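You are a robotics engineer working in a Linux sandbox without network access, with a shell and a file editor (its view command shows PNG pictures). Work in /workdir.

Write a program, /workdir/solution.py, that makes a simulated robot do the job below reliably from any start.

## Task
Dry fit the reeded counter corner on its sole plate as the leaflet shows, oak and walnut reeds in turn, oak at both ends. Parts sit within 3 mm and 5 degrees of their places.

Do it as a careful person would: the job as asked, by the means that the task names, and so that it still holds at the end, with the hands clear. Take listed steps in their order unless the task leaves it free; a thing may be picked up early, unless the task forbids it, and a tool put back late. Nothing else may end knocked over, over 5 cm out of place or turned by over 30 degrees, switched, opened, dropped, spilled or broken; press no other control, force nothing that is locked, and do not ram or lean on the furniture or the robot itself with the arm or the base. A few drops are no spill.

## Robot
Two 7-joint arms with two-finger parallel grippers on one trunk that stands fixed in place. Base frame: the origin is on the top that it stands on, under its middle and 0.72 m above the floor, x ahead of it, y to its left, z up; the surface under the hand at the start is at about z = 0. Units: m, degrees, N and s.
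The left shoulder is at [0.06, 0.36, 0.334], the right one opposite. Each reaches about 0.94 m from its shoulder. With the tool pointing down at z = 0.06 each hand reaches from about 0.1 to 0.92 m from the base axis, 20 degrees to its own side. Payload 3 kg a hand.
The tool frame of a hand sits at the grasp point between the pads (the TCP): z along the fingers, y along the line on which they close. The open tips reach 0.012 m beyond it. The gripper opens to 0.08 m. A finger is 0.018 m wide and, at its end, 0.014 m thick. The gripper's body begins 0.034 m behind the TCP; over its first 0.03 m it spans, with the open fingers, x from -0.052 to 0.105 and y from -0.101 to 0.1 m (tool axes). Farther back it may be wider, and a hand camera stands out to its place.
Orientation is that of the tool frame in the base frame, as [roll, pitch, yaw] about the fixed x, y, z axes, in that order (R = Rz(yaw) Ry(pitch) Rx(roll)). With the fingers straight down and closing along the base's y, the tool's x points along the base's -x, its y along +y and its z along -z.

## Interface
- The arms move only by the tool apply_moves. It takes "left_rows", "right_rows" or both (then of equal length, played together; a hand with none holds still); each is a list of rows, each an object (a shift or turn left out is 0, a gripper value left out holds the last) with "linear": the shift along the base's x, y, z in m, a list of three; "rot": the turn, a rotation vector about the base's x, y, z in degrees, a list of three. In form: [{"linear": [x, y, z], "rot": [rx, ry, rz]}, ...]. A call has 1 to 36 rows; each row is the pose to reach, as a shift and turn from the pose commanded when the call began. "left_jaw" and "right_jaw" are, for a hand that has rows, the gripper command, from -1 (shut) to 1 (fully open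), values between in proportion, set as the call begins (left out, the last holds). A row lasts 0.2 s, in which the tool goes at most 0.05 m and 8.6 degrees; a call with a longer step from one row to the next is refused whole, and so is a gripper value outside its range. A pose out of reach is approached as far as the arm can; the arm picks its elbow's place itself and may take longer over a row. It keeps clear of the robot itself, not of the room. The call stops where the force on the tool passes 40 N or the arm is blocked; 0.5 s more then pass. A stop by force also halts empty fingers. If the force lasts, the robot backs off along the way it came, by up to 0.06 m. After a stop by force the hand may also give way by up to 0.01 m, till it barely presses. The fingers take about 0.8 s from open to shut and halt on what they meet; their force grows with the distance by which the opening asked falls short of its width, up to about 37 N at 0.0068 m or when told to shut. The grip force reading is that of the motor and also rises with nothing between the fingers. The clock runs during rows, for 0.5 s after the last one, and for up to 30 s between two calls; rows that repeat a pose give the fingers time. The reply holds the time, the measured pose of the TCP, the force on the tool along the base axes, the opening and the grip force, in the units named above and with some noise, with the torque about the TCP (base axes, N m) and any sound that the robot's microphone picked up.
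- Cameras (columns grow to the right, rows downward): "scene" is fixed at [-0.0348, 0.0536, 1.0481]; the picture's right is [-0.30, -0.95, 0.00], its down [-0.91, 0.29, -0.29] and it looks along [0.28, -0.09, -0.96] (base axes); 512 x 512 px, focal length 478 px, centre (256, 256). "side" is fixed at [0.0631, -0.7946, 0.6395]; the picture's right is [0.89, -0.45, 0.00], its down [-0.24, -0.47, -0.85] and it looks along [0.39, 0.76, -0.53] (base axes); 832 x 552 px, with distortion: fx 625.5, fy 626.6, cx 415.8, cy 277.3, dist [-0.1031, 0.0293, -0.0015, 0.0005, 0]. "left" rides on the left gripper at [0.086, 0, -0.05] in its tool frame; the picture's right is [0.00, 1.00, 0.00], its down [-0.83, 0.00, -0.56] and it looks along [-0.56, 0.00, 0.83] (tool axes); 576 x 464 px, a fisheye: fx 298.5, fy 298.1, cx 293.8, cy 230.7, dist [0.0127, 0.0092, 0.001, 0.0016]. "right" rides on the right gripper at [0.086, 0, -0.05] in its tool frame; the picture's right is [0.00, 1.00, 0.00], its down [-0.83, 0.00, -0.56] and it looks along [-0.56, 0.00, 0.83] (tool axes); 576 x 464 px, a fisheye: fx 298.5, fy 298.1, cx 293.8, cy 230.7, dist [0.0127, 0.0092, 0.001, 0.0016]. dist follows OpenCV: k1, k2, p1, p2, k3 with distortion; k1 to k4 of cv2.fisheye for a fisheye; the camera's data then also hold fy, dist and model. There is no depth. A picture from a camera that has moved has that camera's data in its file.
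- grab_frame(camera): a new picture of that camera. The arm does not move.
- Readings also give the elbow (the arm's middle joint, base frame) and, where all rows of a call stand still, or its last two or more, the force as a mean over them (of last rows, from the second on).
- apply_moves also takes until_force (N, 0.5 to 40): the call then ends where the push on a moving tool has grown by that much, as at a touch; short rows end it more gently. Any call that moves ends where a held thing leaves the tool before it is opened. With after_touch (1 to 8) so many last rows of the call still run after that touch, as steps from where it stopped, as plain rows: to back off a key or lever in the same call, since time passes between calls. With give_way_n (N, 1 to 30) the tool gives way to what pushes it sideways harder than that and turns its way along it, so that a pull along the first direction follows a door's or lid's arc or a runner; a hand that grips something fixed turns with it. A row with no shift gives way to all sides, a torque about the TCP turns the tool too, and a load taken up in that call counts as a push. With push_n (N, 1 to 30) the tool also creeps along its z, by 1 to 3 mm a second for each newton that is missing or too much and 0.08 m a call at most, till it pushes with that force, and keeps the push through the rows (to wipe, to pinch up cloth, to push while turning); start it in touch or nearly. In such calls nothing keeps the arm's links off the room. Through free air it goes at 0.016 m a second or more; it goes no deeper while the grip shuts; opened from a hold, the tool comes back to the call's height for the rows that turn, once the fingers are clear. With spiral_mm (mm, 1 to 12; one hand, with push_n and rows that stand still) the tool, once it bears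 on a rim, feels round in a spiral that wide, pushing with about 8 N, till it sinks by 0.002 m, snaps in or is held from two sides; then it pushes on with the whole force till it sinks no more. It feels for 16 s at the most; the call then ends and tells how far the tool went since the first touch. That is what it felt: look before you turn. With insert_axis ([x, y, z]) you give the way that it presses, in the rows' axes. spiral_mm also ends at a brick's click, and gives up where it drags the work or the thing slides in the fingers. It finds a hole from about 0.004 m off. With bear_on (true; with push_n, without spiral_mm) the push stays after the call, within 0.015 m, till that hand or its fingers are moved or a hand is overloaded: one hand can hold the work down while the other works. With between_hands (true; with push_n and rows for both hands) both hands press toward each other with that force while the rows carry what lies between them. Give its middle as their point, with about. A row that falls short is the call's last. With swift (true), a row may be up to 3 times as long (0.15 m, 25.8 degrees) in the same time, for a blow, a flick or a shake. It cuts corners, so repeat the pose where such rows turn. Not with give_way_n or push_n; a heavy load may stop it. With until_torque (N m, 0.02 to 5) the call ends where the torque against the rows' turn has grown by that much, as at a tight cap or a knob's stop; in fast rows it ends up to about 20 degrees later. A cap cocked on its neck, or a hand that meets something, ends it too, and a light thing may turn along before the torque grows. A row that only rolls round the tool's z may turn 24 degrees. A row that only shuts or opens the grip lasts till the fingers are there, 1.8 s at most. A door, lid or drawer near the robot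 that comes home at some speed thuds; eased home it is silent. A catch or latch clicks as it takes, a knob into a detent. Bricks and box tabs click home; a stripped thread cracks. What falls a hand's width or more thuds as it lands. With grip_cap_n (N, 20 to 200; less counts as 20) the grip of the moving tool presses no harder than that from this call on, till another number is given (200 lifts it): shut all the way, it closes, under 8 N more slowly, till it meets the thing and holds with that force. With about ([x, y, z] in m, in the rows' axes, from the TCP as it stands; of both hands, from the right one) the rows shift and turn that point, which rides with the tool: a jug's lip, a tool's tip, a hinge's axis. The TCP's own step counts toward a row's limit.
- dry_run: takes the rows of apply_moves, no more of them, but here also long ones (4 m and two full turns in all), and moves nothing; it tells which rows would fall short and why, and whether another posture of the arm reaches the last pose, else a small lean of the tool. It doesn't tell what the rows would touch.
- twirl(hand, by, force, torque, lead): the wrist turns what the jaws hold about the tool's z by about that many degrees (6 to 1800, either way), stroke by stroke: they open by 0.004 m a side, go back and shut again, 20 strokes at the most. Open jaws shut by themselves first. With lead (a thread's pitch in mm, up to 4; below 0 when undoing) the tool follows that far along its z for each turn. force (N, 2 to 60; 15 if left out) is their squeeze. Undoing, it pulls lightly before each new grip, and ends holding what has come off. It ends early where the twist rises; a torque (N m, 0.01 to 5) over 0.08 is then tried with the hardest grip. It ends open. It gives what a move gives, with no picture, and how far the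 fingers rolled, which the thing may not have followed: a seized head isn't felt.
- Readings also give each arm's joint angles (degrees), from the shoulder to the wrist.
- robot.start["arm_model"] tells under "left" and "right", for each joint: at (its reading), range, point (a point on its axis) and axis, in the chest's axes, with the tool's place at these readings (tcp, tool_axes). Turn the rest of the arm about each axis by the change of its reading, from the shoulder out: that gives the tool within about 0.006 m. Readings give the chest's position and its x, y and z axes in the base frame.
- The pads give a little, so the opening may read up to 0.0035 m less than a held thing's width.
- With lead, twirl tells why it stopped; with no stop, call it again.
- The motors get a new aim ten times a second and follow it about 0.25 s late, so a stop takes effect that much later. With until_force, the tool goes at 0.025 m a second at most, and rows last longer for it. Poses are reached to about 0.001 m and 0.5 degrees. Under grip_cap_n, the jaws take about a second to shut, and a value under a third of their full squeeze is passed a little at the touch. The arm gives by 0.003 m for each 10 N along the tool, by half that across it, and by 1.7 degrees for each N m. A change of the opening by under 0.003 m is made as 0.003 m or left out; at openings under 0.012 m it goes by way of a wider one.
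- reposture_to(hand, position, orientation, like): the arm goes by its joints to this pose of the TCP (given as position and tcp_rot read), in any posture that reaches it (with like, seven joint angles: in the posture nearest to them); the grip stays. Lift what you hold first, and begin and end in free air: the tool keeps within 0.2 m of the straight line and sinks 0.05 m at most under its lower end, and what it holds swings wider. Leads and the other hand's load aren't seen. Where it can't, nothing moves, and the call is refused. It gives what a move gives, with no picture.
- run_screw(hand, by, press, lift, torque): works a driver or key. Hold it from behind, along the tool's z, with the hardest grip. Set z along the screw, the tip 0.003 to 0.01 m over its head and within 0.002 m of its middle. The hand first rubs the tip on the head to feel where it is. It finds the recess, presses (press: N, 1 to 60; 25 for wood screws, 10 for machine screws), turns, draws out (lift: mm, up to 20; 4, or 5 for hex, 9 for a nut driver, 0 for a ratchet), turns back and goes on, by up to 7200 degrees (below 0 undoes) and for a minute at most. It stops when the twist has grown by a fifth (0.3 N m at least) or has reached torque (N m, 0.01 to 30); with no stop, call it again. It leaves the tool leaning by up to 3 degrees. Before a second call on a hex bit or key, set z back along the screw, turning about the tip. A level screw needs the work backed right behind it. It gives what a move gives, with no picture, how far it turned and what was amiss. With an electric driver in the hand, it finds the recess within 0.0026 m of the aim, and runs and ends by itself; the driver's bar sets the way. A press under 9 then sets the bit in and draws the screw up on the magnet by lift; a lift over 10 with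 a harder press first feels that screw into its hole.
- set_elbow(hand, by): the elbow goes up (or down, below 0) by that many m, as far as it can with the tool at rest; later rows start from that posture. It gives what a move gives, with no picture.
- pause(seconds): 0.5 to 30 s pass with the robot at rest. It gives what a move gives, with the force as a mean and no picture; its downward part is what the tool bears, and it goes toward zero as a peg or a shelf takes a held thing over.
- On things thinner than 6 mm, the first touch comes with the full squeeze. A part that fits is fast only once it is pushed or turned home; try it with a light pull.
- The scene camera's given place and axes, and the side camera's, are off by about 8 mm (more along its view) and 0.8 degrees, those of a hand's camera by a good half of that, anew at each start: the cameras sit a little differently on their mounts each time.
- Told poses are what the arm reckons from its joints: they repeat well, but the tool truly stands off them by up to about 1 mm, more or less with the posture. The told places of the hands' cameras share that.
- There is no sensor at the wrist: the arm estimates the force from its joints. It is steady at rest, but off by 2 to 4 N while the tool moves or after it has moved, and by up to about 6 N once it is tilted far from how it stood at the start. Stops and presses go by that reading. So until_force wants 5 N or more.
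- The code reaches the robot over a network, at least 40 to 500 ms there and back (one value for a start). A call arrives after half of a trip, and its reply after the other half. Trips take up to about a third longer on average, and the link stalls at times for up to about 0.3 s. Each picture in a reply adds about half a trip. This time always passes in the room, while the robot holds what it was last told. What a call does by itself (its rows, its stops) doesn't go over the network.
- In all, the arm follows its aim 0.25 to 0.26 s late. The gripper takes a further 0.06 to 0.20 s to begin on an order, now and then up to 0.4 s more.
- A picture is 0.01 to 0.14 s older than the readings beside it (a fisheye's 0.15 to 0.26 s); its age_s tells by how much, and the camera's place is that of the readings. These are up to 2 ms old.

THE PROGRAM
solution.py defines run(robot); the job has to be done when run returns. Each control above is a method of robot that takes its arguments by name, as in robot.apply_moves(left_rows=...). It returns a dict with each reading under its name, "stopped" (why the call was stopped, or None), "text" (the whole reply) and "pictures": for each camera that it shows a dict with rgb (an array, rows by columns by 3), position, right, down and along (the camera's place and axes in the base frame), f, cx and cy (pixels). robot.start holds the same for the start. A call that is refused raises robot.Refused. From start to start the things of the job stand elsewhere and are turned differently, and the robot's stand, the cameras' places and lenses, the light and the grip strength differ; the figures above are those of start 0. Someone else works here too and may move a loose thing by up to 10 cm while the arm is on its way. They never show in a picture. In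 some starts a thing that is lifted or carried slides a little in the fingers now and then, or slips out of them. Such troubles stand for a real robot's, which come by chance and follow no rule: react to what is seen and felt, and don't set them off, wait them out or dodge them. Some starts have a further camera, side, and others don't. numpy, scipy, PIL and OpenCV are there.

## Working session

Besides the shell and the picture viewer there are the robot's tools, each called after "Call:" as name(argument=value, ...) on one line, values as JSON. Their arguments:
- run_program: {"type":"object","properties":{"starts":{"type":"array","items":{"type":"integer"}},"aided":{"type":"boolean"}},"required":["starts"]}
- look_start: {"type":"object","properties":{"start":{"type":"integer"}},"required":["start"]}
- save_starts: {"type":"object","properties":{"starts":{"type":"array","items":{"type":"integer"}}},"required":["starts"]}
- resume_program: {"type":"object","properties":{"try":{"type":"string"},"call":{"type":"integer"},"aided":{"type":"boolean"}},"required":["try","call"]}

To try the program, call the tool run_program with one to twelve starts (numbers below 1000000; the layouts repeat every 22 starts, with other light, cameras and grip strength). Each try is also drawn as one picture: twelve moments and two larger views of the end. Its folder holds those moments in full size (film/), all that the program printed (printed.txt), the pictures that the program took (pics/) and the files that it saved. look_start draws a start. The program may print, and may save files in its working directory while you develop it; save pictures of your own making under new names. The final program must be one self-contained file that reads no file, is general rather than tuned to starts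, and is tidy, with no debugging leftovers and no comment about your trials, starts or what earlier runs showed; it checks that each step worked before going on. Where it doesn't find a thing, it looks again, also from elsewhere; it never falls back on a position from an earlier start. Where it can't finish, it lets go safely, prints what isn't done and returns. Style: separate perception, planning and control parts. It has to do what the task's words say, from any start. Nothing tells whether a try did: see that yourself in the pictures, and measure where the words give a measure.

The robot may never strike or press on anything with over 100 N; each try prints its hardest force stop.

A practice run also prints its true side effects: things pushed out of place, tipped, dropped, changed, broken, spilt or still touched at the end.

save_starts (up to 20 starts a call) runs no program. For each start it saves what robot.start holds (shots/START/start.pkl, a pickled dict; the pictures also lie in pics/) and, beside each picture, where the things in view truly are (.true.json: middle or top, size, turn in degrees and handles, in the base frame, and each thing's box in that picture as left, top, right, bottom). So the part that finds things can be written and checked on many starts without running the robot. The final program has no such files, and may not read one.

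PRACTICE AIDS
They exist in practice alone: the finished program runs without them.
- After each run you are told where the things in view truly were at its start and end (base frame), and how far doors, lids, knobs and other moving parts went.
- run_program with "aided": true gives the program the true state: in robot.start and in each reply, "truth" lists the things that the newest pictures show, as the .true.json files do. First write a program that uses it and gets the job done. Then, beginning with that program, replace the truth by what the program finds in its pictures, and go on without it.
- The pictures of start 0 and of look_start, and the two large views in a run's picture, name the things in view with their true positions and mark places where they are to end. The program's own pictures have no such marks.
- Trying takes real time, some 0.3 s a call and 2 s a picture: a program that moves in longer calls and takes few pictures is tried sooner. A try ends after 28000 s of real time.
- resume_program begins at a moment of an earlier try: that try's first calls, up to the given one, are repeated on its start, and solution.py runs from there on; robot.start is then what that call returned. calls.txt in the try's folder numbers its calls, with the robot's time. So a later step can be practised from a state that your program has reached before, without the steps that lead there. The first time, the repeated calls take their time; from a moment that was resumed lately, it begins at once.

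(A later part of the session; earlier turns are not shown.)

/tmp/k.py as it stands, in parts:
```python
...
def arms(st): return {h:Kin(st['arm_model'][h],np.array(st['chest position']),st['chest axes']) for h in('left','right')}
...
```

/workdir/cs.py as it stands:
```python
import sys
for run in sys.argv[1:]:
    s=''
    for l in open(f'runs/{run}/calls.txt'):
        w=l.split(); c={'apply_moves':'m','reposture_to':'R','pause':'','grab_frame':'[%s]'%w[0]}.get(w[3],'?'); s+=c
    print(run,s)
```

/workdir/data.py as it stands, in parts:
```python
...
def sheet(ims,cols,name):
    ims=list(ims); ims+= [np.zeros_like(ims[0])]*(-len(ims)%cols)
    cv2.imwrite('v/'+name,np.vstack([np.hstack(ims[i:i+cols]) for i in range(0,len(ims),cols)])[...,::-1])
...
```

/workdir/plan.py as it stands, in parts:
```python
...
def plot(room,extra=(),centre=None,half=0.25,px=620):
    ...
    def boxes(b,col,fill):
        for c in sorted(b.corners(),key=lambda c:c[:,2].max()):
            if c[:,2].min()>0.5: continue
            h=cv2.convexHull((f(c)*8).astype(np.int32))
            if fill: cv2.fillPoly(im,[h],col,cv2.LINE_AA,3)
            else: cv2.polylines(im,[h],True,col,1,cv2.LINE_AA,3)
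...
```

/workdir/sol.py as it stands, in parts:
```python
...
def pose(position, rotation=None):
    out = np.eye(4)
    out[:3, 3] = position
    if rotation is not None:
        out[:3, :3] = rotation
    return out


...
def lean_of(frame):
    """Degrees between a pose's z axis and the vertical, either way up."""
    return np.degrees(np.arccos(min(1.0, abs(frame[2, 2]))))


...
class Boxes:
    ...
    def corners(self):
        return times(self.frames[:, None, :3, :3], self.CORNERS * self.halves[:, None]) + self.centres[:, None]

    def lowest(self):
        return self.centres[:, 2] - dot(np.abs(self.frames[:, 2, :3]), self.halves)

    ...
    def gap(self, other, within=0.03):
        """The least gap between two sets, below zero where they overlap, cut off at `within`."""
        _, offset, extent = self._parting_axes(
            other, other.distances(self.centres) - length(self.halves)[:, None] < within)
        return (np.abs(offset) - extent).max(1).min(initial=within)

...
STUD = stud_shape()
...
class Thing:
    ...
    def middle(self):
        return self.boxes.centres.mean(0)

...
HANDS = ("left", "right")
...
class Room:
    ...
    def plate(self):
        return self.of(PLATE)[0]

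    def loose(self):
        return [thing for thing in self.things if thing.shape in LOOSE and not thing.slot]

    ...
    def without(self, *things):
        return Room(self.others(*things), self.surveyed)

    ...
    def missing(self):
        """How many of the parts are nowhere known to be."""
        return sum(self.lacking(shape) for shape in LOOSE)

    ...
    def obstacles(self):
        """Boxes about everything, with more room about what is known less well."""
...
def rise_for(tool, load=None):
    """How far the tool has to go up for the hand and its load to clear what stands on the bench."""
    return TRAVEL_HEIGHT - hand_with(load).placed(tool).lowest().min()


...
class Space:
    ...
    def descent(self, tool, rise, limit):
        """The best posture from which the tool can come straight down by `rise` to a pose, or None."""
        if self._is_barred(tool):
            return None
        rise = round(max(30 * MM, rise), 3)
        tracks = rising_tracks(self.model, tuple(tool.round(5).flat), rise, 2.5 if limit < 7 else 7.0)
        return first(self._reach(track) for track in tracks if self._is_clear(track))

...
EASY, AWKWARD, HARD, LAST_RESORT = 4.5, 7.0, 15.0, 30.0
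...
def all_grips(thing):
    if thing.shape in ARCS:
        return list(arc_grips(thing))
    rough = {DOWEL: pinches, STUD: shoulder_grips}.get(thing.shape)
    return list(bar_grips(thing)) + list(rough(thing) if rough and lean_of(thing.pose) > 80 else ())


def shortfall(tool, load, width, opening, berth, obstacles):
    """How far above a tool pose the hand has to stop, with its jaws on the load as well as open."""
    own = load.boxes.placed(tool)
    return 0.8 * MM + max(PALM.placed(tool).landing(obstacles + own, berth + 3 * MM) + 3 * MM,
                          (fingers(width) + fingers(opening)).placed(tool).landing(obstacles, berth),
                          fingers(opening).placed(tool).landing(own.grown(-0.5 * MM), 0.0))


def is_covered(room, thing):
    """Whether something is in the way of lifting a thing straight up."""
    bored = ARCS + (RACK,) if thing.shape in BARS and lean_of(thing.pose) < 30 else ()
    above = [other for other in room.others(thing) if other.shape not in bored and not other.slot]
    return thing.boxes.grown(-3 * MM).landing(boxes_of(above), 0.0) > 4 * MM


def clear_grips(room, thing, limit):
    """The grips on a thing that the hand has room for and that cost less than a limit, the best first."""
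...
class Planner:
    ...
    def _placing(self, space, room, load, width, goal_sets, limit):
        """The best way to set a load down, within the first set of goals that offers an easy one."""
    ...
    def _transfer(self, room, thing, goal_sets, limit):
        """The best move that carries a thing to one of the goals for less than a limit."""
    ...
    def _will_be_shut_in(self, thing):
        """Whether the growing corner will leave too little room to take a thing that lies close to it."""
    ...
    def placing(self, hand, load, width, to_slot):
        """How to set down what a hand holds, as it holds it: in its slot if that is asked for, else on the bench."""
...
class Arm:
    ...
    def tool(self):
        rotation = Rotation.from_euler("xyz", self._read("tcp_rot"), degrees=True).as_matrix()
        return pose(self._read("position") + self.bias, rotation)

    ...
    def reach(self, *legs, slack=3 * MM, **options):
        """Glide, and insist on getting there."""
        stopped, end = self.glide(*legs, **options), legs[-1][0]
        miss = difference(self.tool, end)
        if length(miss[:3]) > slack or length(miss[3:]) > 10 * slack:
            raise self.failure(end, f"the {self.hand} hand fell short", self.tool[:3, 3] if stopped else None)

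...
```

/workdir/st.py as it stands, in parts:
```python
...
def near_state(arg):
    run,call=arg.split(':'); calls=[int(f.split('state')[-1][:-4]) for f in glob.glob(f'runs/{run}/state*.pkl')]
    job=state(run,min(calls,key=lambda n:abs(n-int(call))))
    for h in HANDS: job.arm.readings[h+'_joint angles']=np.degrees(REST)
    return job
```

```bash
cd /workdir && cat src/50_transfer.py
```

```text
# =============================================================================
# Planning: grips and goals
# =============================================================================

# How far from its end a bar is held, in millimetres, each with its cost.
UPRIGHT_DEPTHS = {STUD: ((22, 0), (14, 0.8), (2, 3)), DOWEL: ((6, 0), (0, 1), (-5, 3)),
                  **dict.fromkeys(REEDS, ((12, 0), (2, 1.5)))}
LYING_DEPTHS = {STUD: ((28, 0), (40, 0.7), (51, 1.5), (5, 4), (70, 4)), DOWEL: ((5, 0), (9, 1), (14, 2)),
                **dict.fromkeys(REEDS, ((12, 0), (25, 0.7), (40, 1.5), (55, 2.5), (80, 4)))}
# Ways to come down with open jaws, the roomiest first: the gap to the thing, the berth to others, the cost.
APPROACHES = ((10 * MM, 6 * MM, 0.0), (6 * MM, 4 * MM, 0.6), (4 * MM, 2 * MM, 1.8), (2.5 * MM, 0.7 * MM, 4.5))
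# Limits to the cost of a move.
EASY, AWKWARD, HARD, LAST_RESORT = 4.5, 7.0, 15.0, 30.0
PAD_HALF_WIDTH = 9 * MM
PUSH_GAP = 5 * MM
# How far the end of a lopsided load may sink on its way, as its weight turns it in the jaws.
DROOP = 0.1


@dataclass
class Grip:
    """Where the tool takes a thing. `load` is the thing in the tool's frame, its z toward the end that is to be up.

    A `rough` grip is only good for moving the thing to where there is more room.
    """
    tool: np.ndarray
    load: Thing
    width: float
    opening: float = 0.0
    cost: float = 0.0
    rough: bool = False


def pad_reach(degrees):
    """How far the pads stand out from the TCP along a direction that is so many degrees off the fingers'."""
    return FINGER_TIP * abs(np.cos(np.radians(degrees))) + PAD_HALF_WIDTH * abs(np.sin(np.radians(degrees)))


def is_lopsided(load):
    """Whether a load is the heavy cap, held near one of its ends."""
    x, y, _ = inverse(load.pose)[:3, 3]
    return load.shape is CAP and abs(np.degrees(np.arctan2(y, x))) > 22


def arc_grips(thing):
    for angle, spin, lean in itertools.product(range(-35, 36, 5), (0, 180), (0, 15, -15, 30, -30)):
        spot = on_arc((ARC_INNER + ARC_OUTER) / 2, angle, 3.5 * MM + pad_reach(lean))
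        tool = spot @ turn("z", spin) @ turn("y", lean) @ TOOL_DOWN
        load = thing.at(inverse(tool))
        cost = (angle / 14) ** 2 + abs(lean) / 8 + 2.0 * (tool[2, 0] < -0.1) + 12.0 * is_lopsided(load)
        yield Grip(thing.pose @ tool, load, ARC_OUTER - ARC_INNER, cost=cost, rough=is_lopsided(load))


def bar_holds(thing, breadth):
    """Offset, depth, lean and cost of the holds on a bar that is so broad across the jaws."""
    if thing.lying:
        for (depth, cost), lean in itertools.product(LYING_DEPTHS[thing.shape], range(-90, 91, 15)):
            offset = np.sign(lean) * max(0.0, pad_reach(90 - lean) + 2.2 * MM - breadth / 2)
            yield offset, depth * MM, lean, cost + abs(lean) / 45
    else:
        small = thing.shape is DOWEL
        offsets, leans = (0, 3, -3, 5, -5) if small else (0,), list(range(-45, 46, 15)) + [55, -55] * small
        for (depth, cost), lean, offset in itertools.product(UPRIGHT_DEPTHS[thing.shape], leans, offsets):
            yield (offset + small * lean / 10) * MM, depth * MM, lean, cost + abs(lean) / 8 + offset ** 2 / 7


def bar_grips(thing):
    shape = thing.shape
    for frame in (thing.pose, thing.pose @ turn("x", 180)):
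        level = np.degrees(np.arctan2(frame[2, 1], frame[2, 0]))
        spins = (0, 90, 180, 270) if not shape.round else (level, level + 180) if thing.lying else range(0, 360, 15)
        for spin in spins if frame[2, 2] > -0.7 else ():
            sideways = not shape.round and spin % 180 > 0
            breadth, width = shape.size[1::-1] if sideways else shape.size[:2]
            for offset, depth, lean, cost in bar_holds(thing, breadth):
                hold = shift(offset, 0, shape.size[2] / 2 - depth) @ turn("y", lean) @ TOOL_DOWN
                tool = frame @ turn("z", spin) @ hold
                by_tenon = sideways and depth < 8 * MM
                if by_tenon and depth + pad_reach(lean) > TENON_LENGTH - 1.5 * MM:
                    continue
                if tool[2, 2] < -0.55 and abs(tool[2, 1]) < 0.6:
                    yield Grip(tool, thing.at(inverse(hold) @ turn("z", 90 * sideways)),
                               TENON_WIDTH if by_tenon else width, cost=cost + 1.5 * (sideways and not thing.lying))


def pinches(thing):
    """Rough grips on a lying dowel, endwise or aslant."""
    flat = pose(thing.middle) @ turn("z", heading(thing.pose, 2))
    for spin, lean in itertools.product(range(0, 360, 15), (0, 15, -15, 25, -25, 45, -45)):
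        along, across = np.abs([np.sin(np.radians(spin)), np.cos(np.radians(spin))])
        for offset in () if along < 0.1 else (0,) if across > 0.3 else (0, 3, -3, 6, -6):
            tool = (flat @ turn("z", spin) @ shift(offset * MM, 0, pad_reach(lean) + 2.2 * MM - DOWEL_WIDTH / 2)
                    @ turn("y", lean) @ TOOL_DOWN)
            tool = pose(-FINGER_TIP / 2 * tool[:3, 2] * (1, 1, 0)) @ tool
            yield Grip(tool, thing.at(inverse(tool) @ flat @ turn("y", 90)),
                       along * DOWEL_LENGTH + across * DOWEL_WIDTH,
                       cost=4 + 2 * across + abs(lean) / 15 + offset ** 2 / 18, rough=True)


def shoulder_grips(thing):
    """Rough grips on a lying stud, lengthwise between its shoulders: beside the tenons or above them."""
    clear, flat = TENON_WIDTH / 2 + 2 * MM, abs(thing.pose[2, 1]) > 0.7
    for spin, side, lean in itertools.product((90, -90), (1, -1), (0, 15, 28)):
        aside = clear + pad_reach(90 - lean) if flat else FINGER_TIP * np.sin(np.radians(lean))
        above = pad_reach(lean) + (2.2 * MM - thing.shape.size[1] / 2 if flat else clear)
        tool = (pose(thing.middle) @ turn("z", heading(thing.pose, 2) + spin) @ shift(side * aside, 0, above)
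                @ turn("y", side * lean) @ TOOL_DOWN)
        yield Grip(tool, thing.at(inverse(tool) @ thing.pose), STUD_LENGTH - 2 * TENON_LENGTH,
                   cost=4 + lean / 15, rough=True)


def all_grips(thing):
    if thing.shape in ARCS:
        return list(arc_grips(thing))
    rough = {DOWEL: pinches, STUD: shoulder_grips}.get(thing.shape)
    return list(bar_grips(thing)) + list(rough(thing) if rough and lean_of(thing.pose) > 80 else ())


def shortfall(tool, load, width, opening, berth, obstacles):
    """How far above a tool pose the hand has to stop, with its jaws on the load as well as open."""
    own = load.boxes.placed(tool)
    return 0.8 * MM + max(PALM.placed(tool).landing(obstacles + own, berth + 3 * MM) + 3 * MM,
                          (fingers(width) + fingers(opening)).placed(tool).landing(obstacles, berth),
                          fingers(opening).placed(tool).landing(own.grown(-0.5 * MM), 0.0))


def is_covered(room, thing):
    """Whether something is in the way of lifting a thing straight up."""
    bored = ARCS + (RACK,) if thing.shape in BARS and lean_of(thing.pose) < 30 else ()
    above = [other for other in room.others(thing) if other.shape not in bored and not other.slot]
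    return thing.boxes.grown(-3 * MM).landing(boxes_of(above), 0.0) > 4 * MM


def clear_grips(room, thing, limit):
    """The grips on a thing that the hand has room for and that cost less than a limit, the best first."""
    obstacles = room.without(thing).obstacles()
    grips = [] if is_covered(room, thing) else all_grips(thing)
    queue = sorted((grip.cost, k, 0) for k, grip in enumerate(grips))
    while queue and queue[0][0] < limit:
        cost, k, level = heapq.heappop(queue)
        grip, (gap, berth, _) = grips[k], APPROACHES[level]
        opening = min(JAW_OPEN, grip.width + 2 * gap)
        if shortfall(grip.tool, grip.load, grip.width, opening, berth, obstacles) <= 0:
            yield replace(grip, opening=opening, cost=cost)
        elif level + 1 < len(APPROACHES):
            heapq.heappush(queue, (grip.cost + APPROACHES[level + 1][2], k, level + 1))


def slot_goals(room, load):
    """For each open slot of a load that nothing loose lies over, the part in it in each of its equal turns."""
    shape, clutter = load.shape, boxes_of(room.loose())
    turns = (0,) if shape in ARCS else range(0, 360, 30 if shape.round else 180)
    for slot in room.next_slots():
        part = room.seated(slot)
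        if slot.shape is shape and part.boxes.landing(clutter, 2 * MM) <= 0:
            yield [Thing(shape, part.pose @ turn("z", a), slot) for a in turns]


def bench_goals(room, load, lying=False, avoid=Boxes()):
    """For each of the roomiest spots of the bench, the load set down there in many turns.
    An arc may also be laid on an empty rack."""
    shape, (_, far, right, left) = load.shape, room.bench(0.16)
    obstacles = room.obstacles() + boxes_of(room.seated(slot) for slot in SLOTS) + avoid
    spots = lattice(np.arange(0.2, far, 0.02), np.arange(right, left, 0.02), [0.02])
    low, high = (obstacles.distances(spots + z * UP).min(1) for z in (0.0, 0.04))
    ranges = length(spots[:, None, :2] - SHOULDERS)
    merit = (np.minimum(low, 0.12 if shape in ARCS else 0.07) + np.minimum(high, 0.12)
             - 0.7 * np.abs(ranges - ranges.clip(0.3, 0.8)).sum(1) - 0.06 * length(spots - room.plate.middle))
    attitudes = [shift(-STUD_RADIUS) if shape in ARCS else EYE]
    if lying:
        attitudes = [turn("y", side) @ turn("z", roll)
                     for side in (90, -90) for roll in ((0,) if shape.round else (0, 90))]
    chosen = []
    for spot in spots[np.argsort(-merit)[:300]]:
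        if len(chosen) < 8 and all(length(spot - other) > 0.05 for other in chosen):
            chosen.append(spot)
            goals = [Thing(shape, pose(spot) @ turn("z", a) @ b) for a in range(0, 360, 30) for b in attitudes]
            goals = [goal.at(raised(goal.pose, -goal.boxes.lowest().min())) for goal in goals]
            yield [goal for goal in goals if goal.boxes.landing(obstacles, 22 * MM) < 1 * MM]
    for rack in room.of(RACK) if shape in ARCS else ():
        goals = [Thing(shape, rack.pose @ turn("z", a) @ shift(-STUD_RADIUS, 0, RACK_HEIGHT)) for a in (90, -90)]
        yield [goal for goal in goals if goal.boxes.landing(obstacles, 15 * MM) < 1 * MM]


def nudged(room, part, along, out):
    """A seated part's pose, moved along the sole plate's arc and out from its centre."""
    centre = room.plate.pose
    outward = unit((part.middle - centre[:3, 3]) * (1, 1, 0))
    return pose(out * outward) @ centre @ turn("z", np.degrees(along / STUD_RADIUS)) @ inverse(centre) @ part.pose


def sidestep(room, load, tool, width):
    """The nearest tool pose, on the same level, from which a load can rise past the robot's trunk."""
    obstacles, middle = room.obstacles(), pose(tool[:3, 3])
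    options = sorted(itertools.product(np.arange(0, 0.08, 0.008), range(0, 360, 20), (0, 8, -8, 16, -16)),
                     key=lambda option: option[0] + abs(option[2]) / 500)
    for distance, bearing, angle in options:
        end = middle @ turn("z", bearing) @ shift(distance) @ turn("z", angle - bearing) @ inverse(middle) @ tool
        if load.boxes.placed(end).landing(TRUNK, 1 * MM) < 5 * MM:
            way = [between(tool, end, share) for share in (0.25, 0.5, 0.75, 1.0)]
            if not distance + abs(angle) or (load.boxes + PALM + fingers(width)).placed(way).gap(obstacles) > -1 * MM:
                return end
    return tool


@dataclass
class Push:
    """The fingertips, set down as one of the grips, go along `way`; the thing is expected to move by `slide`."""
    grips: list
    way: np.ndarray
    slide: np.ndarray

    def track(self, tool):
        """The tool poses along the push."""
        shares = np.linspace(0, 1, 2 + int(length(self.way) / 0.015))
        return np.array([pose(share * self.way) @ tool for share in shares])


def push_faces(thing):
    """Frames at the spots where a thing can be pushed, with x pointing into it; each with the spread of the
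    fingertips and the degrees by which the push may stray from that direction."""
    if thing.shape in ARCS:
        ground, strays = pose(thing.pose[:3, 3] * (1, 1, 0)) @ turn("z", heading(thing.pose)), (0, 20, -20)
        walls = [ground @ shift(ARC_INNER), ground @ shift(ARC_OUTER) @ turn("z", 180)]
        ends = [ground @ on_arc((ARC_INNER + ARC_OUTER) / 2, side * ARC_HALF_ANGLE) @ turn("z", 90 + 90 * side)
                for side in (1, -1)]
        return [(wall, 60 * MM, strays) for wall in walls] + [(end, 0.0, strays) for end in ends]
    ground = pose(thing.middle * (1, 1, 0)) @ turn("z", heading(thing.pose, 2))
    faces = [(ground @ turn("z", a) @ shift(-thing.shape.size[2] / 2), 0.0, (0, 12, -12, 20, -20, 30, -30))
             for a in (0, 180)]
    faces += [(ground @ turn("z", a), 0.0 if thing.shape is DOWEL else 45 * MM, (0,)) for a in (90, -90)]
    if thing.shape in REEDS:
        faces += [(ground @ shift(end) @ turn("z", a), 0.0, (0,)) for end in (45 * MM, -45 * MM) for a in (90, -90)]
    return faces


def trailed(thing, spot, way):
    """How a thing slides on the bench when one spot of it is moved along a way and friction holds back the rest."""
    spread = 0.075 if thing.shape in ARCS else 0.28 * thing.shape.size[2]
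    lever, angle = (spot - thing.middle) * (1, 1, 0), 0.0
    for _ in range(8):
        angle += np.degrees(cross(carry(turn("z", angle), lever), way / 8)[2] / (dot(lever, lever) + spread ** 2))
    return pose(spot + way) @ turn("z", angle) @ pose(-spot)


def is_free(tools, opening, obstacles):
    """Whether the empty hand has room to come down to each of the tool poses."""
    return (PALM.placed(tools).landing(obstacles, 5 * MM) < -4 * MM
            and fingers(opening).placed(tools).landing(obstacles, 2 * MM) < -2 * MM)


def pushers(thing, face, spread, obstacles):
    """Grips that put the fingertips just above the bench, a little behind a thing that is to be pushed."""
    downward = raised(turn("y", 90) @ inverse(face), 1.0)
    target, spins = thing.boxes.placed(downward), (0, 180) if spread else (0, 180, 90, 270)
    for aside, lean, spin in itertools.product((0, 5, -5), (0, 15, -15, 28, -28, 50, -50), spins):
        tool = turn("z", spin) @ turn("y", lean) @ TOOL_DOWN
        tool = face @ pose(-FINGER_TIP * tool[:3, 2] * (1, 1, 0) + (0, aside * MM, pad_reach(lean) + 2.5 * MM)) @ tool
        touch = fingers(spread).placed(downward @ tool).landing(target, 0.0)
        start = pose(-(touch + PUSH_GAP) * face[:3, 0]) @ tool
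        if PALM.placed(downward @ tool).landing(target, 3 * MM) < touch - 5 * MM and is_free(start, spread, obstacles):
            yield Grip(start, thing.at(inverse(start) @ thing.pose), spread, spread)


def slides(room, thing, direction, motion):
    """The ways along a direction that a thing has room for, each with its motion."""
    obstacles, (near, far, right, left) = room.without(thing).obstacles(), room.bench(0.1)
    for distance in np.arange(0.02, 0.3, 0.015):
        slide = motion(distance * direction)
        if abs(heading(slide)) > 28 or thing.boxes.grown(-3 * MM).placed(slide).gap(obstacles) < 0:
            return
        x, y, _ = carry(slide, thing.middle)
        if near < x < far and right < y < left:
            yield distance * direction, slide


def pushes(room, thing):
    """The pushes that a thing has room for, the shortest first."""
    obstacles, found = room.without(thing).obstacles(), []
    for face, spread, strays in push_faces(thing):
        grips = list(pushers(thing, face, spread, obstacles))
        for stray in strays if grips else ():
            motion = pose if thing.shape.round and not stray else partial(trailed, thing, face[:3, 3])
            found += [Push(grips, way + PUSH_GAP * unit(way), slide)
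                      for way, slide in slides(room, thing, (face @ turn("z", stray))[:3, 0], motion)]
    return sorted(found, key=lambda push: length(push.way))


# =============================================================================
# Planning: the next move
# =============================================================================

@dataclass
class Placing:
    """How a load is set down. `goal` is the thing as it is to end up."""
    goal: Thing
    opening: float
    reach: Reach
    cost: float


@dataclass
class Move:
    """A thing is taken and carried to its placing, or else pushed along the bench."""
    thing: Thing
    grip: Grip
    hand: str
    reach: Reach
    placing: Placing = None
    push: Push = None


class Planner:
    """Chooses which part to move next, by which hand and grip, and where to."""

    def __init__(self, room, space_for):
        self.room, self.space_for = room, space_for
        self.hands = HANDS
        self.within_reach = set()

    def _placing(self, space, room, load, width, goal_sets, limit):
        """The best way to set a load down, within the first set of goals that offers an easy one."""
        best = None
        for goals in goal_sets(room, load):
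            options = []
            for goal in goals:
                tool, drop = goal.pose @ inverse(load.pose), goal.slot.drop if goal.slot else 0.0
                for gap, berth, cost in APPROACHES[1:3] if tool[2, 2] < 0.1 else ():
                    opening = min(JAW_OPEN, width + 2 * gap)
                    short = max(0.0, shortfall(tool, load, width, opening, berth, space.obstacles))
                    if short <= drop:
                        cost += short / (drop + MM) + (load.shape is DOWEL) * max(0.0, lean_of(tool) - 45) / 15
                        options.append((cost - 0.6, raised(tool, short), goal, opening))
                        break
            for cost, tool, goal, opening in sorted(options, key=lambda option: option[0]):
                if best and best.cost < cost + 0.1:
                    break
                reach = space.descent(tool, rise_for(tool, load) + DROOP * is_lopsided(load), limit)
                if reach and (not best or cost + reach.cost < best.cost):
                    best = Placing(goal, opening, reach, cost + reach.cost)
            if best and best.cost < 1.5:
                break
        return best

    def _transfer(self, room, thing, goal_sets, limit):
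        """The best move that carries a thing to one of the goals for less than a limit."""
        rest = room.without(thing)
        spaces = {hand: self.space_for(hand, rest.obstacles()) for hand in self.hands}
        best, placings = None, {}
        for grip in clear_grips(room, thing, limit):
            if grip.rough and goal_sets is slot_goals:
                continue
            for rank, (hand, space) in enumerate(spaces.items()):
                key, cost = (hand, grip.load.pose.round(4).tobytes()), grip.cost + 0.3 * rank
                if placings.get(key, True) is None or cost + (placings[key].cost if key in placings else 0) >= limit:
                    continue
                reach = space.descent(grip.tool, rise_for(grip.tool, grip.load), limit)
                if reach and key not in placings:
                    placings[key] = self._placing(space, rest, grip.load, grip.width, goal_sets, limit)
                if reach and placings[key] and cost + reach.cost + placings[key].cost < limit:
                    best = Move(thing, grip, hand, reach, placings[key])
                    limit = cost + reach.cost + placings[key].cost - 0.2
            if grip.cost >= limit:
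                break
        return best

    def _to_bench(self, thing, limit, avoid=Boxes(), ignored=()):
        """A move that sets a thing down somewhere else, upright if that can be done."""
        def elsewhere(lying, room, load):
            for goals in bench_goals(room, load, lying, avoid):
                yield [goal for goal in goals if mismatch(goal, thing) > 30 * MM]

        return first(self._transfer(self.room.without(*ignored), thing, partial(elsewhere, lying), limit)
                     for lying in sorted({False, thing.lying}))

    def _pushing(self, room, thing, push, limit):
        """The move that makes a push, if a hand has room for it."""
        obstacles = room.without(thing).obstacles()
        for grip in push.grips:
            tools = push.track(grip.tool)
            for hand in self.hands if is_free(tools, grip.opening, obstacles) else ():
                space = self.space_for(hand, obstacles)
                reach, end = (space.descent(tool, rise_for(tool), limit) for tool in tools[[0, -1]])
                if reach and end and np.abs(reach.joints - end.joints).max() < 1.5:
                    return Move(thing, grip, hand, reach, push=push)
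        return None

    def _freeing(self, room, thing, berth, around, limit):
        """A move that pushes a thing to where a plain grip keeps a berth from the boxes around."""
        spaces = [self.space_for(hand, around) for hand in self.hands]
        plain = sorted(all_grips(thing), key=lambda grip: grip.cost + lean_of(grip.tool) / 20)[:16]

        def frees(push, grip):
            tool, opening = push.slide @ grip.tool, min(JAW_OPEN, grip.width + 2 * berth)
            return (PALM.placed(tool).landing(around, berth) < 0
                    and shortfall(tool, grip.load, grip.width, opening, berth, around) <= 0
                    and any(space.descent(tool, 0.15, 3.0) for space in spaces))

        return first(self._pushing(room, thing, push, limit) for push in pushes(room, thing)
                     if any(frees(push, grip) for grip in plain))

    def _push_moves(self, thing, limit):
        """Pushes, or None for each that can't be made, that bring a thing to where it can be taken: with ample
        room, with just enough, after a second push, or once the other loose things are gone."""
        room = self.room
        obstacles = room.without(thing).obstacles()
        for berth in (14 * MM, 6 * MM):
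            yield self._freeing(room, thing, berth, obstacles, limit)
        for push in pushes(room, thing):
            moved = thing.at(push.slide @ thing.pose)
            if self._freeing(Room(room.others(thing) + [moved], True), moved, 10 * MM, obstacles, limit):
                yield self._pushing(room, thing, push, limit)
        yield self._freeing(room, thing, 8 * MM, room.without(*room.loose()).obstacles(), limit)

    def _push(self, thing, limit):
        """A move that pushes a thing, if it lies flat on the bench, toward where it can be taken."""
        flat = lean_of(thing.pose) > 80 if thing.shape in BARS else lean_of(thing.pose) < 5
        if flat and not is_covered(self.room, thing) and thing.boxes.lowest().min() < 5 * MM:
            return first(self._push_moves(thing, limit))
        return None

    def _unblock(self, thing, limit):
        """A move that takes another loose thing out of a thing's way."""
        others = [other for other in self.room.loose() if other is not thing]
        move = (self._transfer(self.room.without(*others), thing, slot_goals, limit)
                or self._to_bench(thing, limit, ignored=others))
        if not move:
            return None
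        load, goal = move.grip.load, move.placing.goal
        swept = hand_with(load).placed([move.grip.tool] + [goal.pose @ inverse(load.pose)] * bool(goal.slot))
        blockers = [other for other in others if swept.landing(other.boxes, 6 * MM) > 2 * MM]
        return first(self._to_bench(other, limit, swept) or self._push(other, limit) for other in blockers)

    def _make_room(self, thing):
        """A move that takes one of the loose things that lie near a thing well away from it."""
        yard = Boxes.around(thing.middle[None], np.array([0.15]))
        near = [other for other in self.room.loose() if other is not thing and yard.gap(other.boxes) < -30 * MM]
        return first(self._to_bench(other, AWKWARD, yard) for other in near)

    def _will_be_shut_in(self, thing):
        """Whether the growing corner will leave too little room to take a thing that lies close to it."""
        gap = thing.boxes.gap(self.room.plate.boxes, 0.15)
        if gap >= 0.15 or thing in self.within_reach:
            return False
        later = self.room.when_due(thing.shape)
        spaces = [self.space_for(hand, later.without(thing).obstacles()) for hand in self.hands]
        if gap > 8 * MM and any(space.descent(grip.tool, rise_for(grip.tool, grip.load), 3.0)
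                                for grip in clear_grips(later, thing, 2.5) for space in spaces):
            self.within_reach.add(thing)
        return thing not in self.within_reach

    def _remedy(self, thing, limit, detours):
        """A move that makes a thing easier to take; each detour in a row tries another kind first."""
        remedies = [self._to_bench, self._unblock] + [self._push] * (limit >= HARD)
        return first(remedy(thing, limit) for remedy in (remedies[::-1] if detours % 3 == 2 else remedies))

    def _moves(self, detours):
        """Moves, or None for each that can't be made, in the order of their merit."""
        room = self.room
        loose = sorted(room.loose(), key=lambda thing: thing.boxes.gap(room.plate.boxes, 0.6) - thing.lying)
        due = [thing for thing in loose if thing.shape is room.next_slots()[0].shape]
        urgent = list(filter(self._will_be_shut_in, loose)) if detours < 8 else []
        for things in [[thing] for thing in urgent if thing not in due] + [[t for t in urgent if t in due], due]:
            for limit in (EASY + detours / 2, AWKWARD + detours / 2, HARD):
                for thing in filter(due.__contains__, things):
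                    yield self._transfer(room, thing, slot_goals, limit)
                for thing in things:
                    yield self._remedy(thing, limit, detours)
            yield from (self._to_bench(thing, LAST_RESORT) for thing in things if thing.shape is CAP)
        yield from map(self._make_room, due)

    def next_move(self, busy, detours):
        """The next move, or None. `busy` is the hand at work; after detours, more awkward moves will do."""
        self.hands = sorted(HANDS, key=lambda hand: hand != busy)
        move = first(self._moves(detours))
        if move and move.placing:
            self.within_reach.add(move.placing.goal)
        return move

    def placing(self, hand, load, width, to_slot):
        """How to set down what a hand holds, as it holds it: in its slot if that is asked for, else on the bench."""
        space = self.space_for(hand, self.room.obstacles())
        choices = ([slot_goals] * (to_slot and not is_lopsided(load)) + [bench_goals]
                   + [partial(bench_goals, lying=True)] * (load.shape in BARS))
        return first(self._placing(space, self.room, load, width, goal_sets, limit)
                     for goal_sets in choices for limit in (EASY, HARD))
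```

```bash
cd /workdir && cat > t62.py <<'EOF'
from plan import *
from t13 import simulate
run='013_start20'
for c in sorted(int(f.split('state')[-1][:-4]) for f in glob.glob(f'runs/{run}/state*.pkl')):
    job=near_state(f'{run}:{c}')
    if job.room.surveyed and not job.room.missing(): break
print(c)
for t in job.room.things: print(t.shape.name,t.middle.round(3),round(lean_of(t.pose)),t.slot is not None)
sheet([plot(job.room,half=0.5,px=800)],1,'a.png')
EOF
python3 t62.py; head -30 runs/013_start20/printed.txt; cat st.py
```

```text
66
sole plate [ 0.285 -0.149  0.012] 0 False
carton [ 0.654 -0.59   0.035] 0 False
carton [0.654 0.281 0.035] 0 False
rack [ 0.434 -0.425  0.013] 0 False
rack [ 0.475 -0.008  0.013] 0 False
top rib [0.288 0.16  0.009] 0 False
cap [ 0.127 -0.551  0.011] 0 False
oak reed [ 0.437 -0.112  0.058] 0 False
oak reed [0.457 0.103 0.059] 0 False
oak reed [ 0.447 -0.005  0.058] 0 False
oak reed [ 0.501 -0.038  0.058] 0 False
oak reed [0.506 0.016 0.058] 0 False
walnut reed [0.453 0.049 0.059] 0 False
walnut reed [0.511 0.07  0.059] 0 False
walnut reed [ 0.495 -0.091  0.058] 0 False
walnut reed [ 0.443 -0.059  0.059] 0 False
stud [ 0.476 -0.615  0.051] 0 False
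stud [ 0.523 -0.299  0.051] 0 False
stud [ 0.52  -0.546  0.051] 0 False
stud [ 0.4   -0.246  0.051] 0 False
dowel [ 0.197 -0.302  0.014] 0 False
dowel [ 0.204 -0.221  0.014] 0 False
dowel [ 0.504 -0.436  0.014] 0 False
Setback: the dowel slipped out of the left hand.
The corner is dry fitted.
from data import *
import sol
_SH = {s.name: s for s in list(STOCK) + [PLATE]}
def lt(ts): return [Thing(_SH[n], p, SLOTS[k] if k is not None else None) for n, p, k in ts]
def state(run, call):
    d=pickle.load(open(f'runs/{run}/state{call}.pkl','rb'))
    class R:
        start={**d['start'], **d['readings'], 'arm_model': d['start']['arm_model']}
        Refused=KeyError
        reposture_to=apply_moves=pause=None
    job=Job(R); job.room.things[:]=lt(d['things']); job.room.surveyed=d['surveyed']; job.arm=job.rig.arms[d['hand']]
    for h,(lens,bias,load) in d['arms'].items():
        x=job.rig.arms[h]; x.lens=Lens.__new__(Lens); x.lens.__dict__.update(lens or {}); x.bias=bias; x.load=first(lt(load))
    return job
_L={}
def view(run,no):
    e=pickle.load(open(f'runs/{run}/view{no:03d}.pkl','rb'))
    L=_L.setdefault((run,e['hand']),Lens(e['rgb'])); L.bench_colour=e['bench']
    last=sorted(glob.glob(f'runs/{run}/state*.pkl'),key=lambda f:int(f.split('state')[-1][:-4]))[-1]
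    lens=pickle.load(open(last,'rb'))['arms'][e['hand']][0]
    L.error=lens['error'] if lens else e['error']
    v=View(e['rgb'],L,e['opening'],Boxes(*e['robot'])[8:]); v.tag=e['tag']; v.hand=e['hand']; v.things=lt(e['things']); v.load=first(lt(e['load'])); v.truth=e['truth']; v.call=e['call']; v.no=no; v.opening=e['opening']
    return v
def swings(run):
    out=[]; f=open(f'runs/{run}/swings.pkl','rb')
    while True:
        try: out.append(pickle.load(f))
        except EOFError: return out
def near_state(arg):
    run,call=arg.split(':'); calls=[int(f.split('state')[-1][:-4]) for f in glob.glob(f'runs/{run}/state*.pkl')]
    job=state(run,min(calls,key=lambda n:abs(n-int(call))))
    for h in HANDS: job.arm.readings[h+'_joint angles']=np.degrees(REST)
    return job
```

View /workdir/v/a.png

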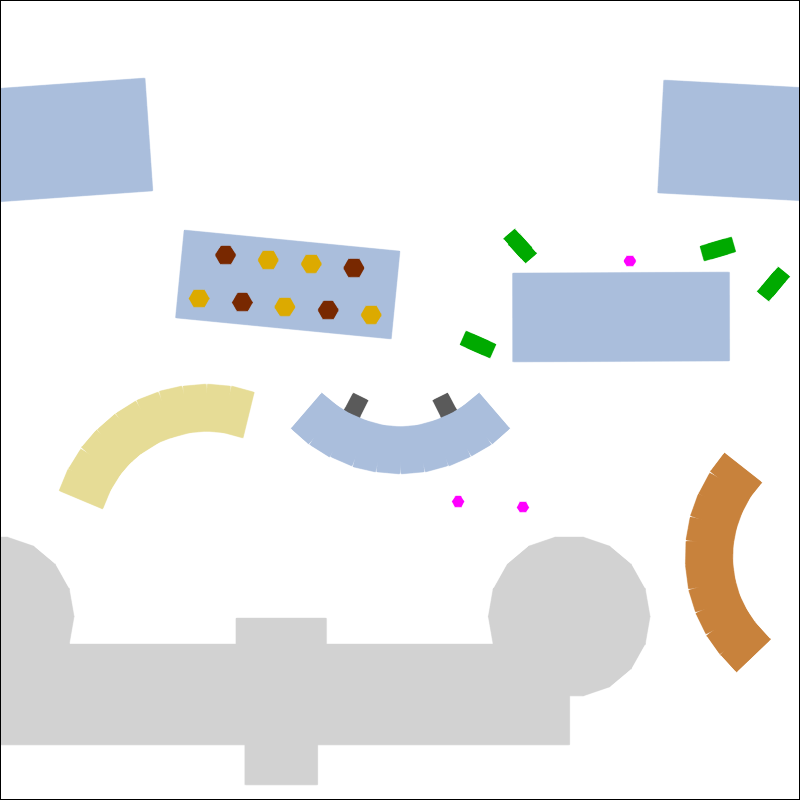

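```bash
cd /workdir && cat > t62.py <<'EOF'
from plan import *
from t13 import simulate
run='013_start20'
job=near_state(f'{run}:66'); room,P=job.room,job.planner
print(room.plate.pose.round(3))
for t in room.loose():
    t0=time.time(); s=P._will_be_shut_in(t); print(t.shape.name,t.middle.round(3),s,round(t.boxes.gap(room.plate.boxes,0.15),3),round(time.time()-t0,1))
for t in room.loose():
    if t.shape is STUD:
        m=P._transfer(room,t,slot_goals,EASY); print(t.middle.round(2), m and (m.hand,round(m.grip.cost,1),round(m.reach.cost,1),round(m.placing.cost,1)))
EOF
python3 t62.py; python3 cs.py 032_start86 | cut -c1-600; cat runs/032_start86/log.txt | head -40
```

```text
[[-1.     0.     0.     0.433]
 [-0.    -1.    -0.    -0.149]
 [ 0.    -0.     1.    -0.   ]
 [ 0.     0.     0.     1.   ]]
top rib [0.288 0.16  0.009] False 0.057 0.1
cap [ 0.127 -0.551  0.011] False 0.15 0.0
oak reed [ 0.437 -0.112  0.058] False 0.103 0.4
oak reed [0.457 0.103 0.059] False 0.15 0.0
oak reed [ 0.447 -0.005  0.058] True 0.094 0.6
oak reed [ 0.501 -0.038  0.058] True 0.128 0.5
oak reed [0.506 0.016 0.058] True 0.148 0.6
walnut reed [0.453 0.049 0.059] True 0.138 0.4
walnut reed [0.511 0.07  0.059] False 0.15 0.0
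walnut reed [ 0.495 -0.091  0.058] True 0.133 0.4
walnut reed [ 0.443 -0.059  0.059] True 0.08 0.4
stud [ 0.476 -0.615  0.051] False 0.15 0.0
stud [ 0.523 -0.299  0.051] False 0.15 0.0
stud [ 0.52  -0.546  0.051] False 0.15 0.0
stud [ 0.4   -0.246  0.051] False 0.047 0.1
dowel [ 0.197 -0.302  0.014] True 0.077 0.8
dowel [ 0.204 -0.221  0.014] True 0.038 1.0
dowel [ 0.504 -0.436  0.014] False 0.15 0.0
[ 0.48 -0.62  0.05] None
[ 0.52 -0.3   0.05] None
[ 0.52 -0.55  0.05] None
[ 0.4  -0.25  0.05] ('left', 2.1, 0.0, 0.0)
032_start86 mmRR[6]R[9]R[12]RR[16]RRRR[22]R[25]RR[29]R[32]R[35]RR[39]RRR[44]R[47]R[50]R[53]R[56]RR[60]R[63]RR[67]RR[71]m[74]mmmmRm[82]mmm[87]R[90]m[93]mmmmRm[101]mmm[106]R[109]m[112]mmmmRm[120]mmmmmm[128]RRR[133]m[136]mmmmRm[144]mmmmmm[152]R[155]m[158]mmmmRm[166]mmmmmm[174]R[177]m[180]mmmmRRm[189]mmm[194]RRR[199]m[202]mmmmRm[210]mmmmmm[218]R[221]m[224]mmmm[230]Rmm[235]mmmmmm[243]R[246]m[249]mmmmRm[257]mmmmmmmmRm[269]m[272]mmmmmRm[281]mmmmmmmmRm[293]m[296]mmmmRm[304]mmmmmmmmRm[316]m[319]mmmmRm[327]mmmmmmmmRm[339]m[342]mmmmR[349]R[352]R[355]R[358]Rm[362]m[365]mmmmRm[373]mmmmmmmmRm[385]m[388]mmmmcat: runs/032_start86/log.txt: No such file or directory
```

```bash
cd /workdir && cat > t62.py <<'EOF'
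from plan import *
from t13 import simulate
run='013_start20'
job=near_state(f'{run}:66'); room,P=job.room,job.planner
for t in room.things: print(t.shape.name,t.pose[:3,3].round(3),t.pose[:3,2].round(2), t.boxes.lowest().min().round(4))
t=[t for t in room.loose() if t.shape is STUD][1]
gs=list(clear_grips(room,t,EASY)); print(len(gs),[round(g.cost,1) for g in gs][:10])
rest=room.without(t)
for h in HANDS:
    sp=P.space_for(h,rest.obstacles())
    for g in gs[:6]:
        r=sp.descent(g.tool,rise_for(g.tool,g.load),15); p=P._placing(sp,rest,g.load,g.width,slot_goals,15)
        print(h,round(g.cost,1),r and round(r.cost,1),p and round(p.cost,1))
print(job.rig.arms['left'].readings['left_joint angles'])
EOF
python3 t62.py
```

```text
sole plate [ 0.433 -0.149 -0.   ] [ 0. -0.  1.] -0.0
carton [ 0.654 -0.59  -0.   ] [0. 0. 1.] -0.0
carton [ 0.654  0.281 -0.   ] [-0. -0.  1.] -0.0
rack [ 0.434 -0.425  0.   ] [-0. -0.  1.] 0.0
rack [ 0.475 -0.008 -0.   ] [-0. -0.  1.] -0.0
top rib [0.156 0.093 0.   ] [ 0. -0.  1.] 0.0
cap [ 0.135 -0.699 -0.   ] [0. 0. 1.] -0.0
oak reed [ 0.437 -0.112  0.058] [-0.  0.  1.] 0.006
oak reed [0.457 0.103 0.059] [ 0. -0.  1.] 0.006
oak reed [ 0.447 -0.005  0.058] [-0.  0.  1.] 0.006
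oak reed [ 0.501 -0.038  0.058] [-0. -0.  1.] 0.006
oak reed [0.506 0.016 0.058] [-0. -0.  1.] 0.006
walnut reed [0.453 0.049 0.059] [ 0. -0.  1.] 0.006
walnut reed [0.511 0.07  0.059] [0. 0. 1.] 0.006
walnut reed [ 0.495 -0.091  0.058] [-0. -0.  1.] 0.006
walnut reed [ 0.443 -0.059  0.059] [ 0. -0.  1.] 0.006
stud [ 0.476 -0.615  0.051] [ 0. -0.  1.] -0.0
stud [ 0.523 -0.299  0.051] [ 0. -0.  1.] -0.0
stud [ 0.52  -0.546  0.051] [ 0. -0.  1.] 0.0
stud [ 0.4   -0.246  0.051] [ 0. -0.  1.] 0.0
dowel [ 0.197 -0.302  0.014] [-0.  0.  1.] 0.0
dowel [ 0.204 -0.221  0.014] [ 0. -0.  1.] 0.0
dowel [ 0.504 -0.436  0.014] [0. 0. 1.] 0.0
0 []
[ 15. -44.   0.  95.   0. 110. -45.]
```

```bash
cd /workdir && cat src/35_room.py; cat >> t62.py <<'EOF'
print(is_covered(room,t))
ob=rest.obstacles()
for g in sorted(all_grips(t),key=lambda g:g.cost)[:4]:
    print(g.cost,g.tool[:3,3].round(3),shortfall(g.tool,g.load,g.width,g.width+0.02,0.006,ob))
    for k in range(len(ob.corners())):
        s=shortfall(g.tool,g.load,g.width,g.width+0.02,0.006,ob[k:k+1])
        if s>0: print('   box',k,ob[k:k+1].corners()[0].min(0).round(2),ob[k:k+1].corners()[0].max(0).round(2),round(s,3))
EOF
python3 t62.py | tail -30
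```

```text
# =============================================================================
# Planning: the room
# =============================================================================

UNSEEN = Boxes.spanning((-150, 1000, -900, 900, 0, 130), (450, 1000, -900, 900, 0, 310))
# From the middle of the bench: the low partition that runs aslant on its left, and how far the arms may stray.
SIDES = (Boxes.spanning((-600, 1500, 0, 400, 0, 315)).placed(shift(y=0.915) @ turn("z", -14.6))
         + Boxes.spanning((-500, 1500, 950, 1100, 0, 1500), (-500, 1500, -1100, -900, 0, 1500)))
# Until the sole plate is found, the partition is taken to be as near as it can be.
FARTHEST_RIGHT = -0.2
BERTHS = {LEAFLET: 6 * MM, CARTON: 3 * MM}


class Room:
    """What stands where, as far as it is known. A thing in a hand is not part of it."""

    def __init__(self, things=(), surveyed=False):
        self.things = list(things)
        self.surveyed = surveyed

    def of(self, shape):
        return [thing for thing in self.things if thing.shape is shape]

    @property
    def plate(self):
        return self.of(PLATE)[0]

    def loose(self):
        return [thing for thing in self.things if thing.shape in LOOSE and not thing.slot]

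    def bare_dowels(self):
        """The fitted dowels, while the cap is known to lie loose."""
        return [dowel for dowel in self.of(DOWEL) if dowel.slot and any(cap in self.loose() for cap in self.of(CAP))]

    def others(self, *things):
        return [thing for thing in self.things if thing not in things]

    def without(self, *things):
        return Room(self.others(*things), self.surveyed)

    def lacking(self, shape):
        return STOCK[shape] - len(self.of(shape))

    def missing(self):
        """How many of the parts are nowhere known to be."""
        return sum(self.lacking(shape) for shape in LOOSE)

    def bench(self, border=0.0):
        """The bench top as (x0, x1, y0, y1); the sole plate is fixed half way along it."""
        middle = self.plate.middle[1]
        return (-0.1 + border, 0.75 - border, middle - 0.62 + border, middle + 0.62 - border)

    def open_slots(self):
        filled = [thing.slot for thing in self.things]
        return [slot for slot in SLOTS if slot not in filled]

    def next_slots(self):
        """The open slots of the leaflet's present step."""
        slots = self.open_slots()
        return [slot for slot in slots if slot.shape is slots[0].shape]

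    def seated(self, slot):
        return Thing(slot.shape, self.plate.pose @ slot.place, slot)

    def admit(self, thing):
        """Add a thing that has been found; if it sits in an open slot, it counts as fitted."""
        seats = [self.seated(slot) for slot in self.open_slots() if slot.shape is thing.shape]
        self.things.append(first(seat for seat in seats if mismatch(thing, seat) < 2.5 * MM) or thing)

    def when_due(self, shape):
        """The room as it will be when the last part of a shape is to be fetched."""
        slots = self.open_slots()
        before = slots[:max(k for k, slot in enumerate(slots) if slot.shape is shape)]
        used = [thing for thing in self.loose() if thing.shape in {slot.shape for slot in before} - {shape}]
        return Room(self.others(*used) + [self.seated(slot) for slot in before], self.surveyed)

    def obstacles(self):
        """Boxes about everything, with more room about what is known less well."""
        sets = [CAMERA_POST, TRUNK] + [thing.boxes.grown(BERTHS.get(thing.shape, 0.0)) for thing in self.things]
        if self.of(PLATE):
            sets += [BRACKETS.placed(self.plate.pose), SIDES.placed(shift(y=self.plate.middle[1]))]
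        else:
            sets.append(SIDES[:1].placed(shift(y=FARTHEST_RIGHT)))
        if not self.surveyed:
            sets.append(UNSEEN[:1])
        if not self.of(LEAFLET):
            sets.append(UNSEEN[1:].placed(shift(x=0.04 * self.surveyed)))
        return Boxes.joined(sets)


rack [ 0.475 -0.008 -0.   ] [-0. -0.  1.] -0.0
top rib [0.156 0.093 0.   ] [ 0. -0.  1.] 0.0
cap [ 0.135 -0.699 -0.   ] [0. 0. 1.] -0.0
oak reed [ 0.437 -0.112  0.058] [-0.  0.  1.] 0.006
oak reed [0.457 0.103 0.059] [ 0. -0.  1.] 0.006
oak reed [ 0.447 -0.005  0.058] [-0.  0.  1.] 0.006
oak reed [ 0.501 -0.038  0.058] [-0. -0.  1.] 0.006
oak reed [0.506 0.016 0.058] [-0. -0.  1.] 0.006
walnut reed [0.453 0.049 0.059] [ 0. -0.  1.] 0.006
walnut reed [0.511 0.07  0.059] [0. 0. 1.] 0.006
walnut reed [ 0.495 -0.091  0.058] [-0. -0.  1.] 0.006
walnut reed [ 0.443 -0.059  0.059] [ 0. -0.  1.] 0.006
stud [ 0.476 -0.615  0.051] [ 0. -0.  1.] -0.0
stud [ 0.523 -0.299  0.051] [ 0. -0.  1.] -0.0
stud [ 0.52  -0.546  0.051] [ 0. -0.  1.] 0.0
stud [ 0.4   -0.246  0.051] [ 0. -0.  1.] 0.0
dowel [ 0.197 -0.302  0.014] [-0.  0.  1.] 0.0
dowel [ 0.204 -0.221  0.014] [ 0. -0.  1.] 0.0
dowel [ 0.504 -0.436  0.014] [0. 0. 1.] 0.0
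0 []
[ 15. -44.   0.  95.   0. 110. -45.]
False
0.0 [ 0.523 -0.299  0.08 ] 0.24280000005656113
   box 106 [ 0.49 -0.9   0.  ] [1.04 0.9  0.31] 0.243
0.0 [ 0.523 -0.299  0.08 ] 0.24280000005656113
   box 106 [ 0.49 -0.9   0.  ] [1.04 0.9  0.31] 0.243
0.8 [ 0.523 -0.299  0.088] 0.23480000005656113
   box 106 [ 0.49 -0.9   0.  ] [1.04 0.9  0.31] 0.235
0.8 [ 0.523 -0.299  0.088] 0.23480000005656113
   box 106 [ 0.49 -0.9   0.  ] [1.04 0.9  0.31] 0.235
```

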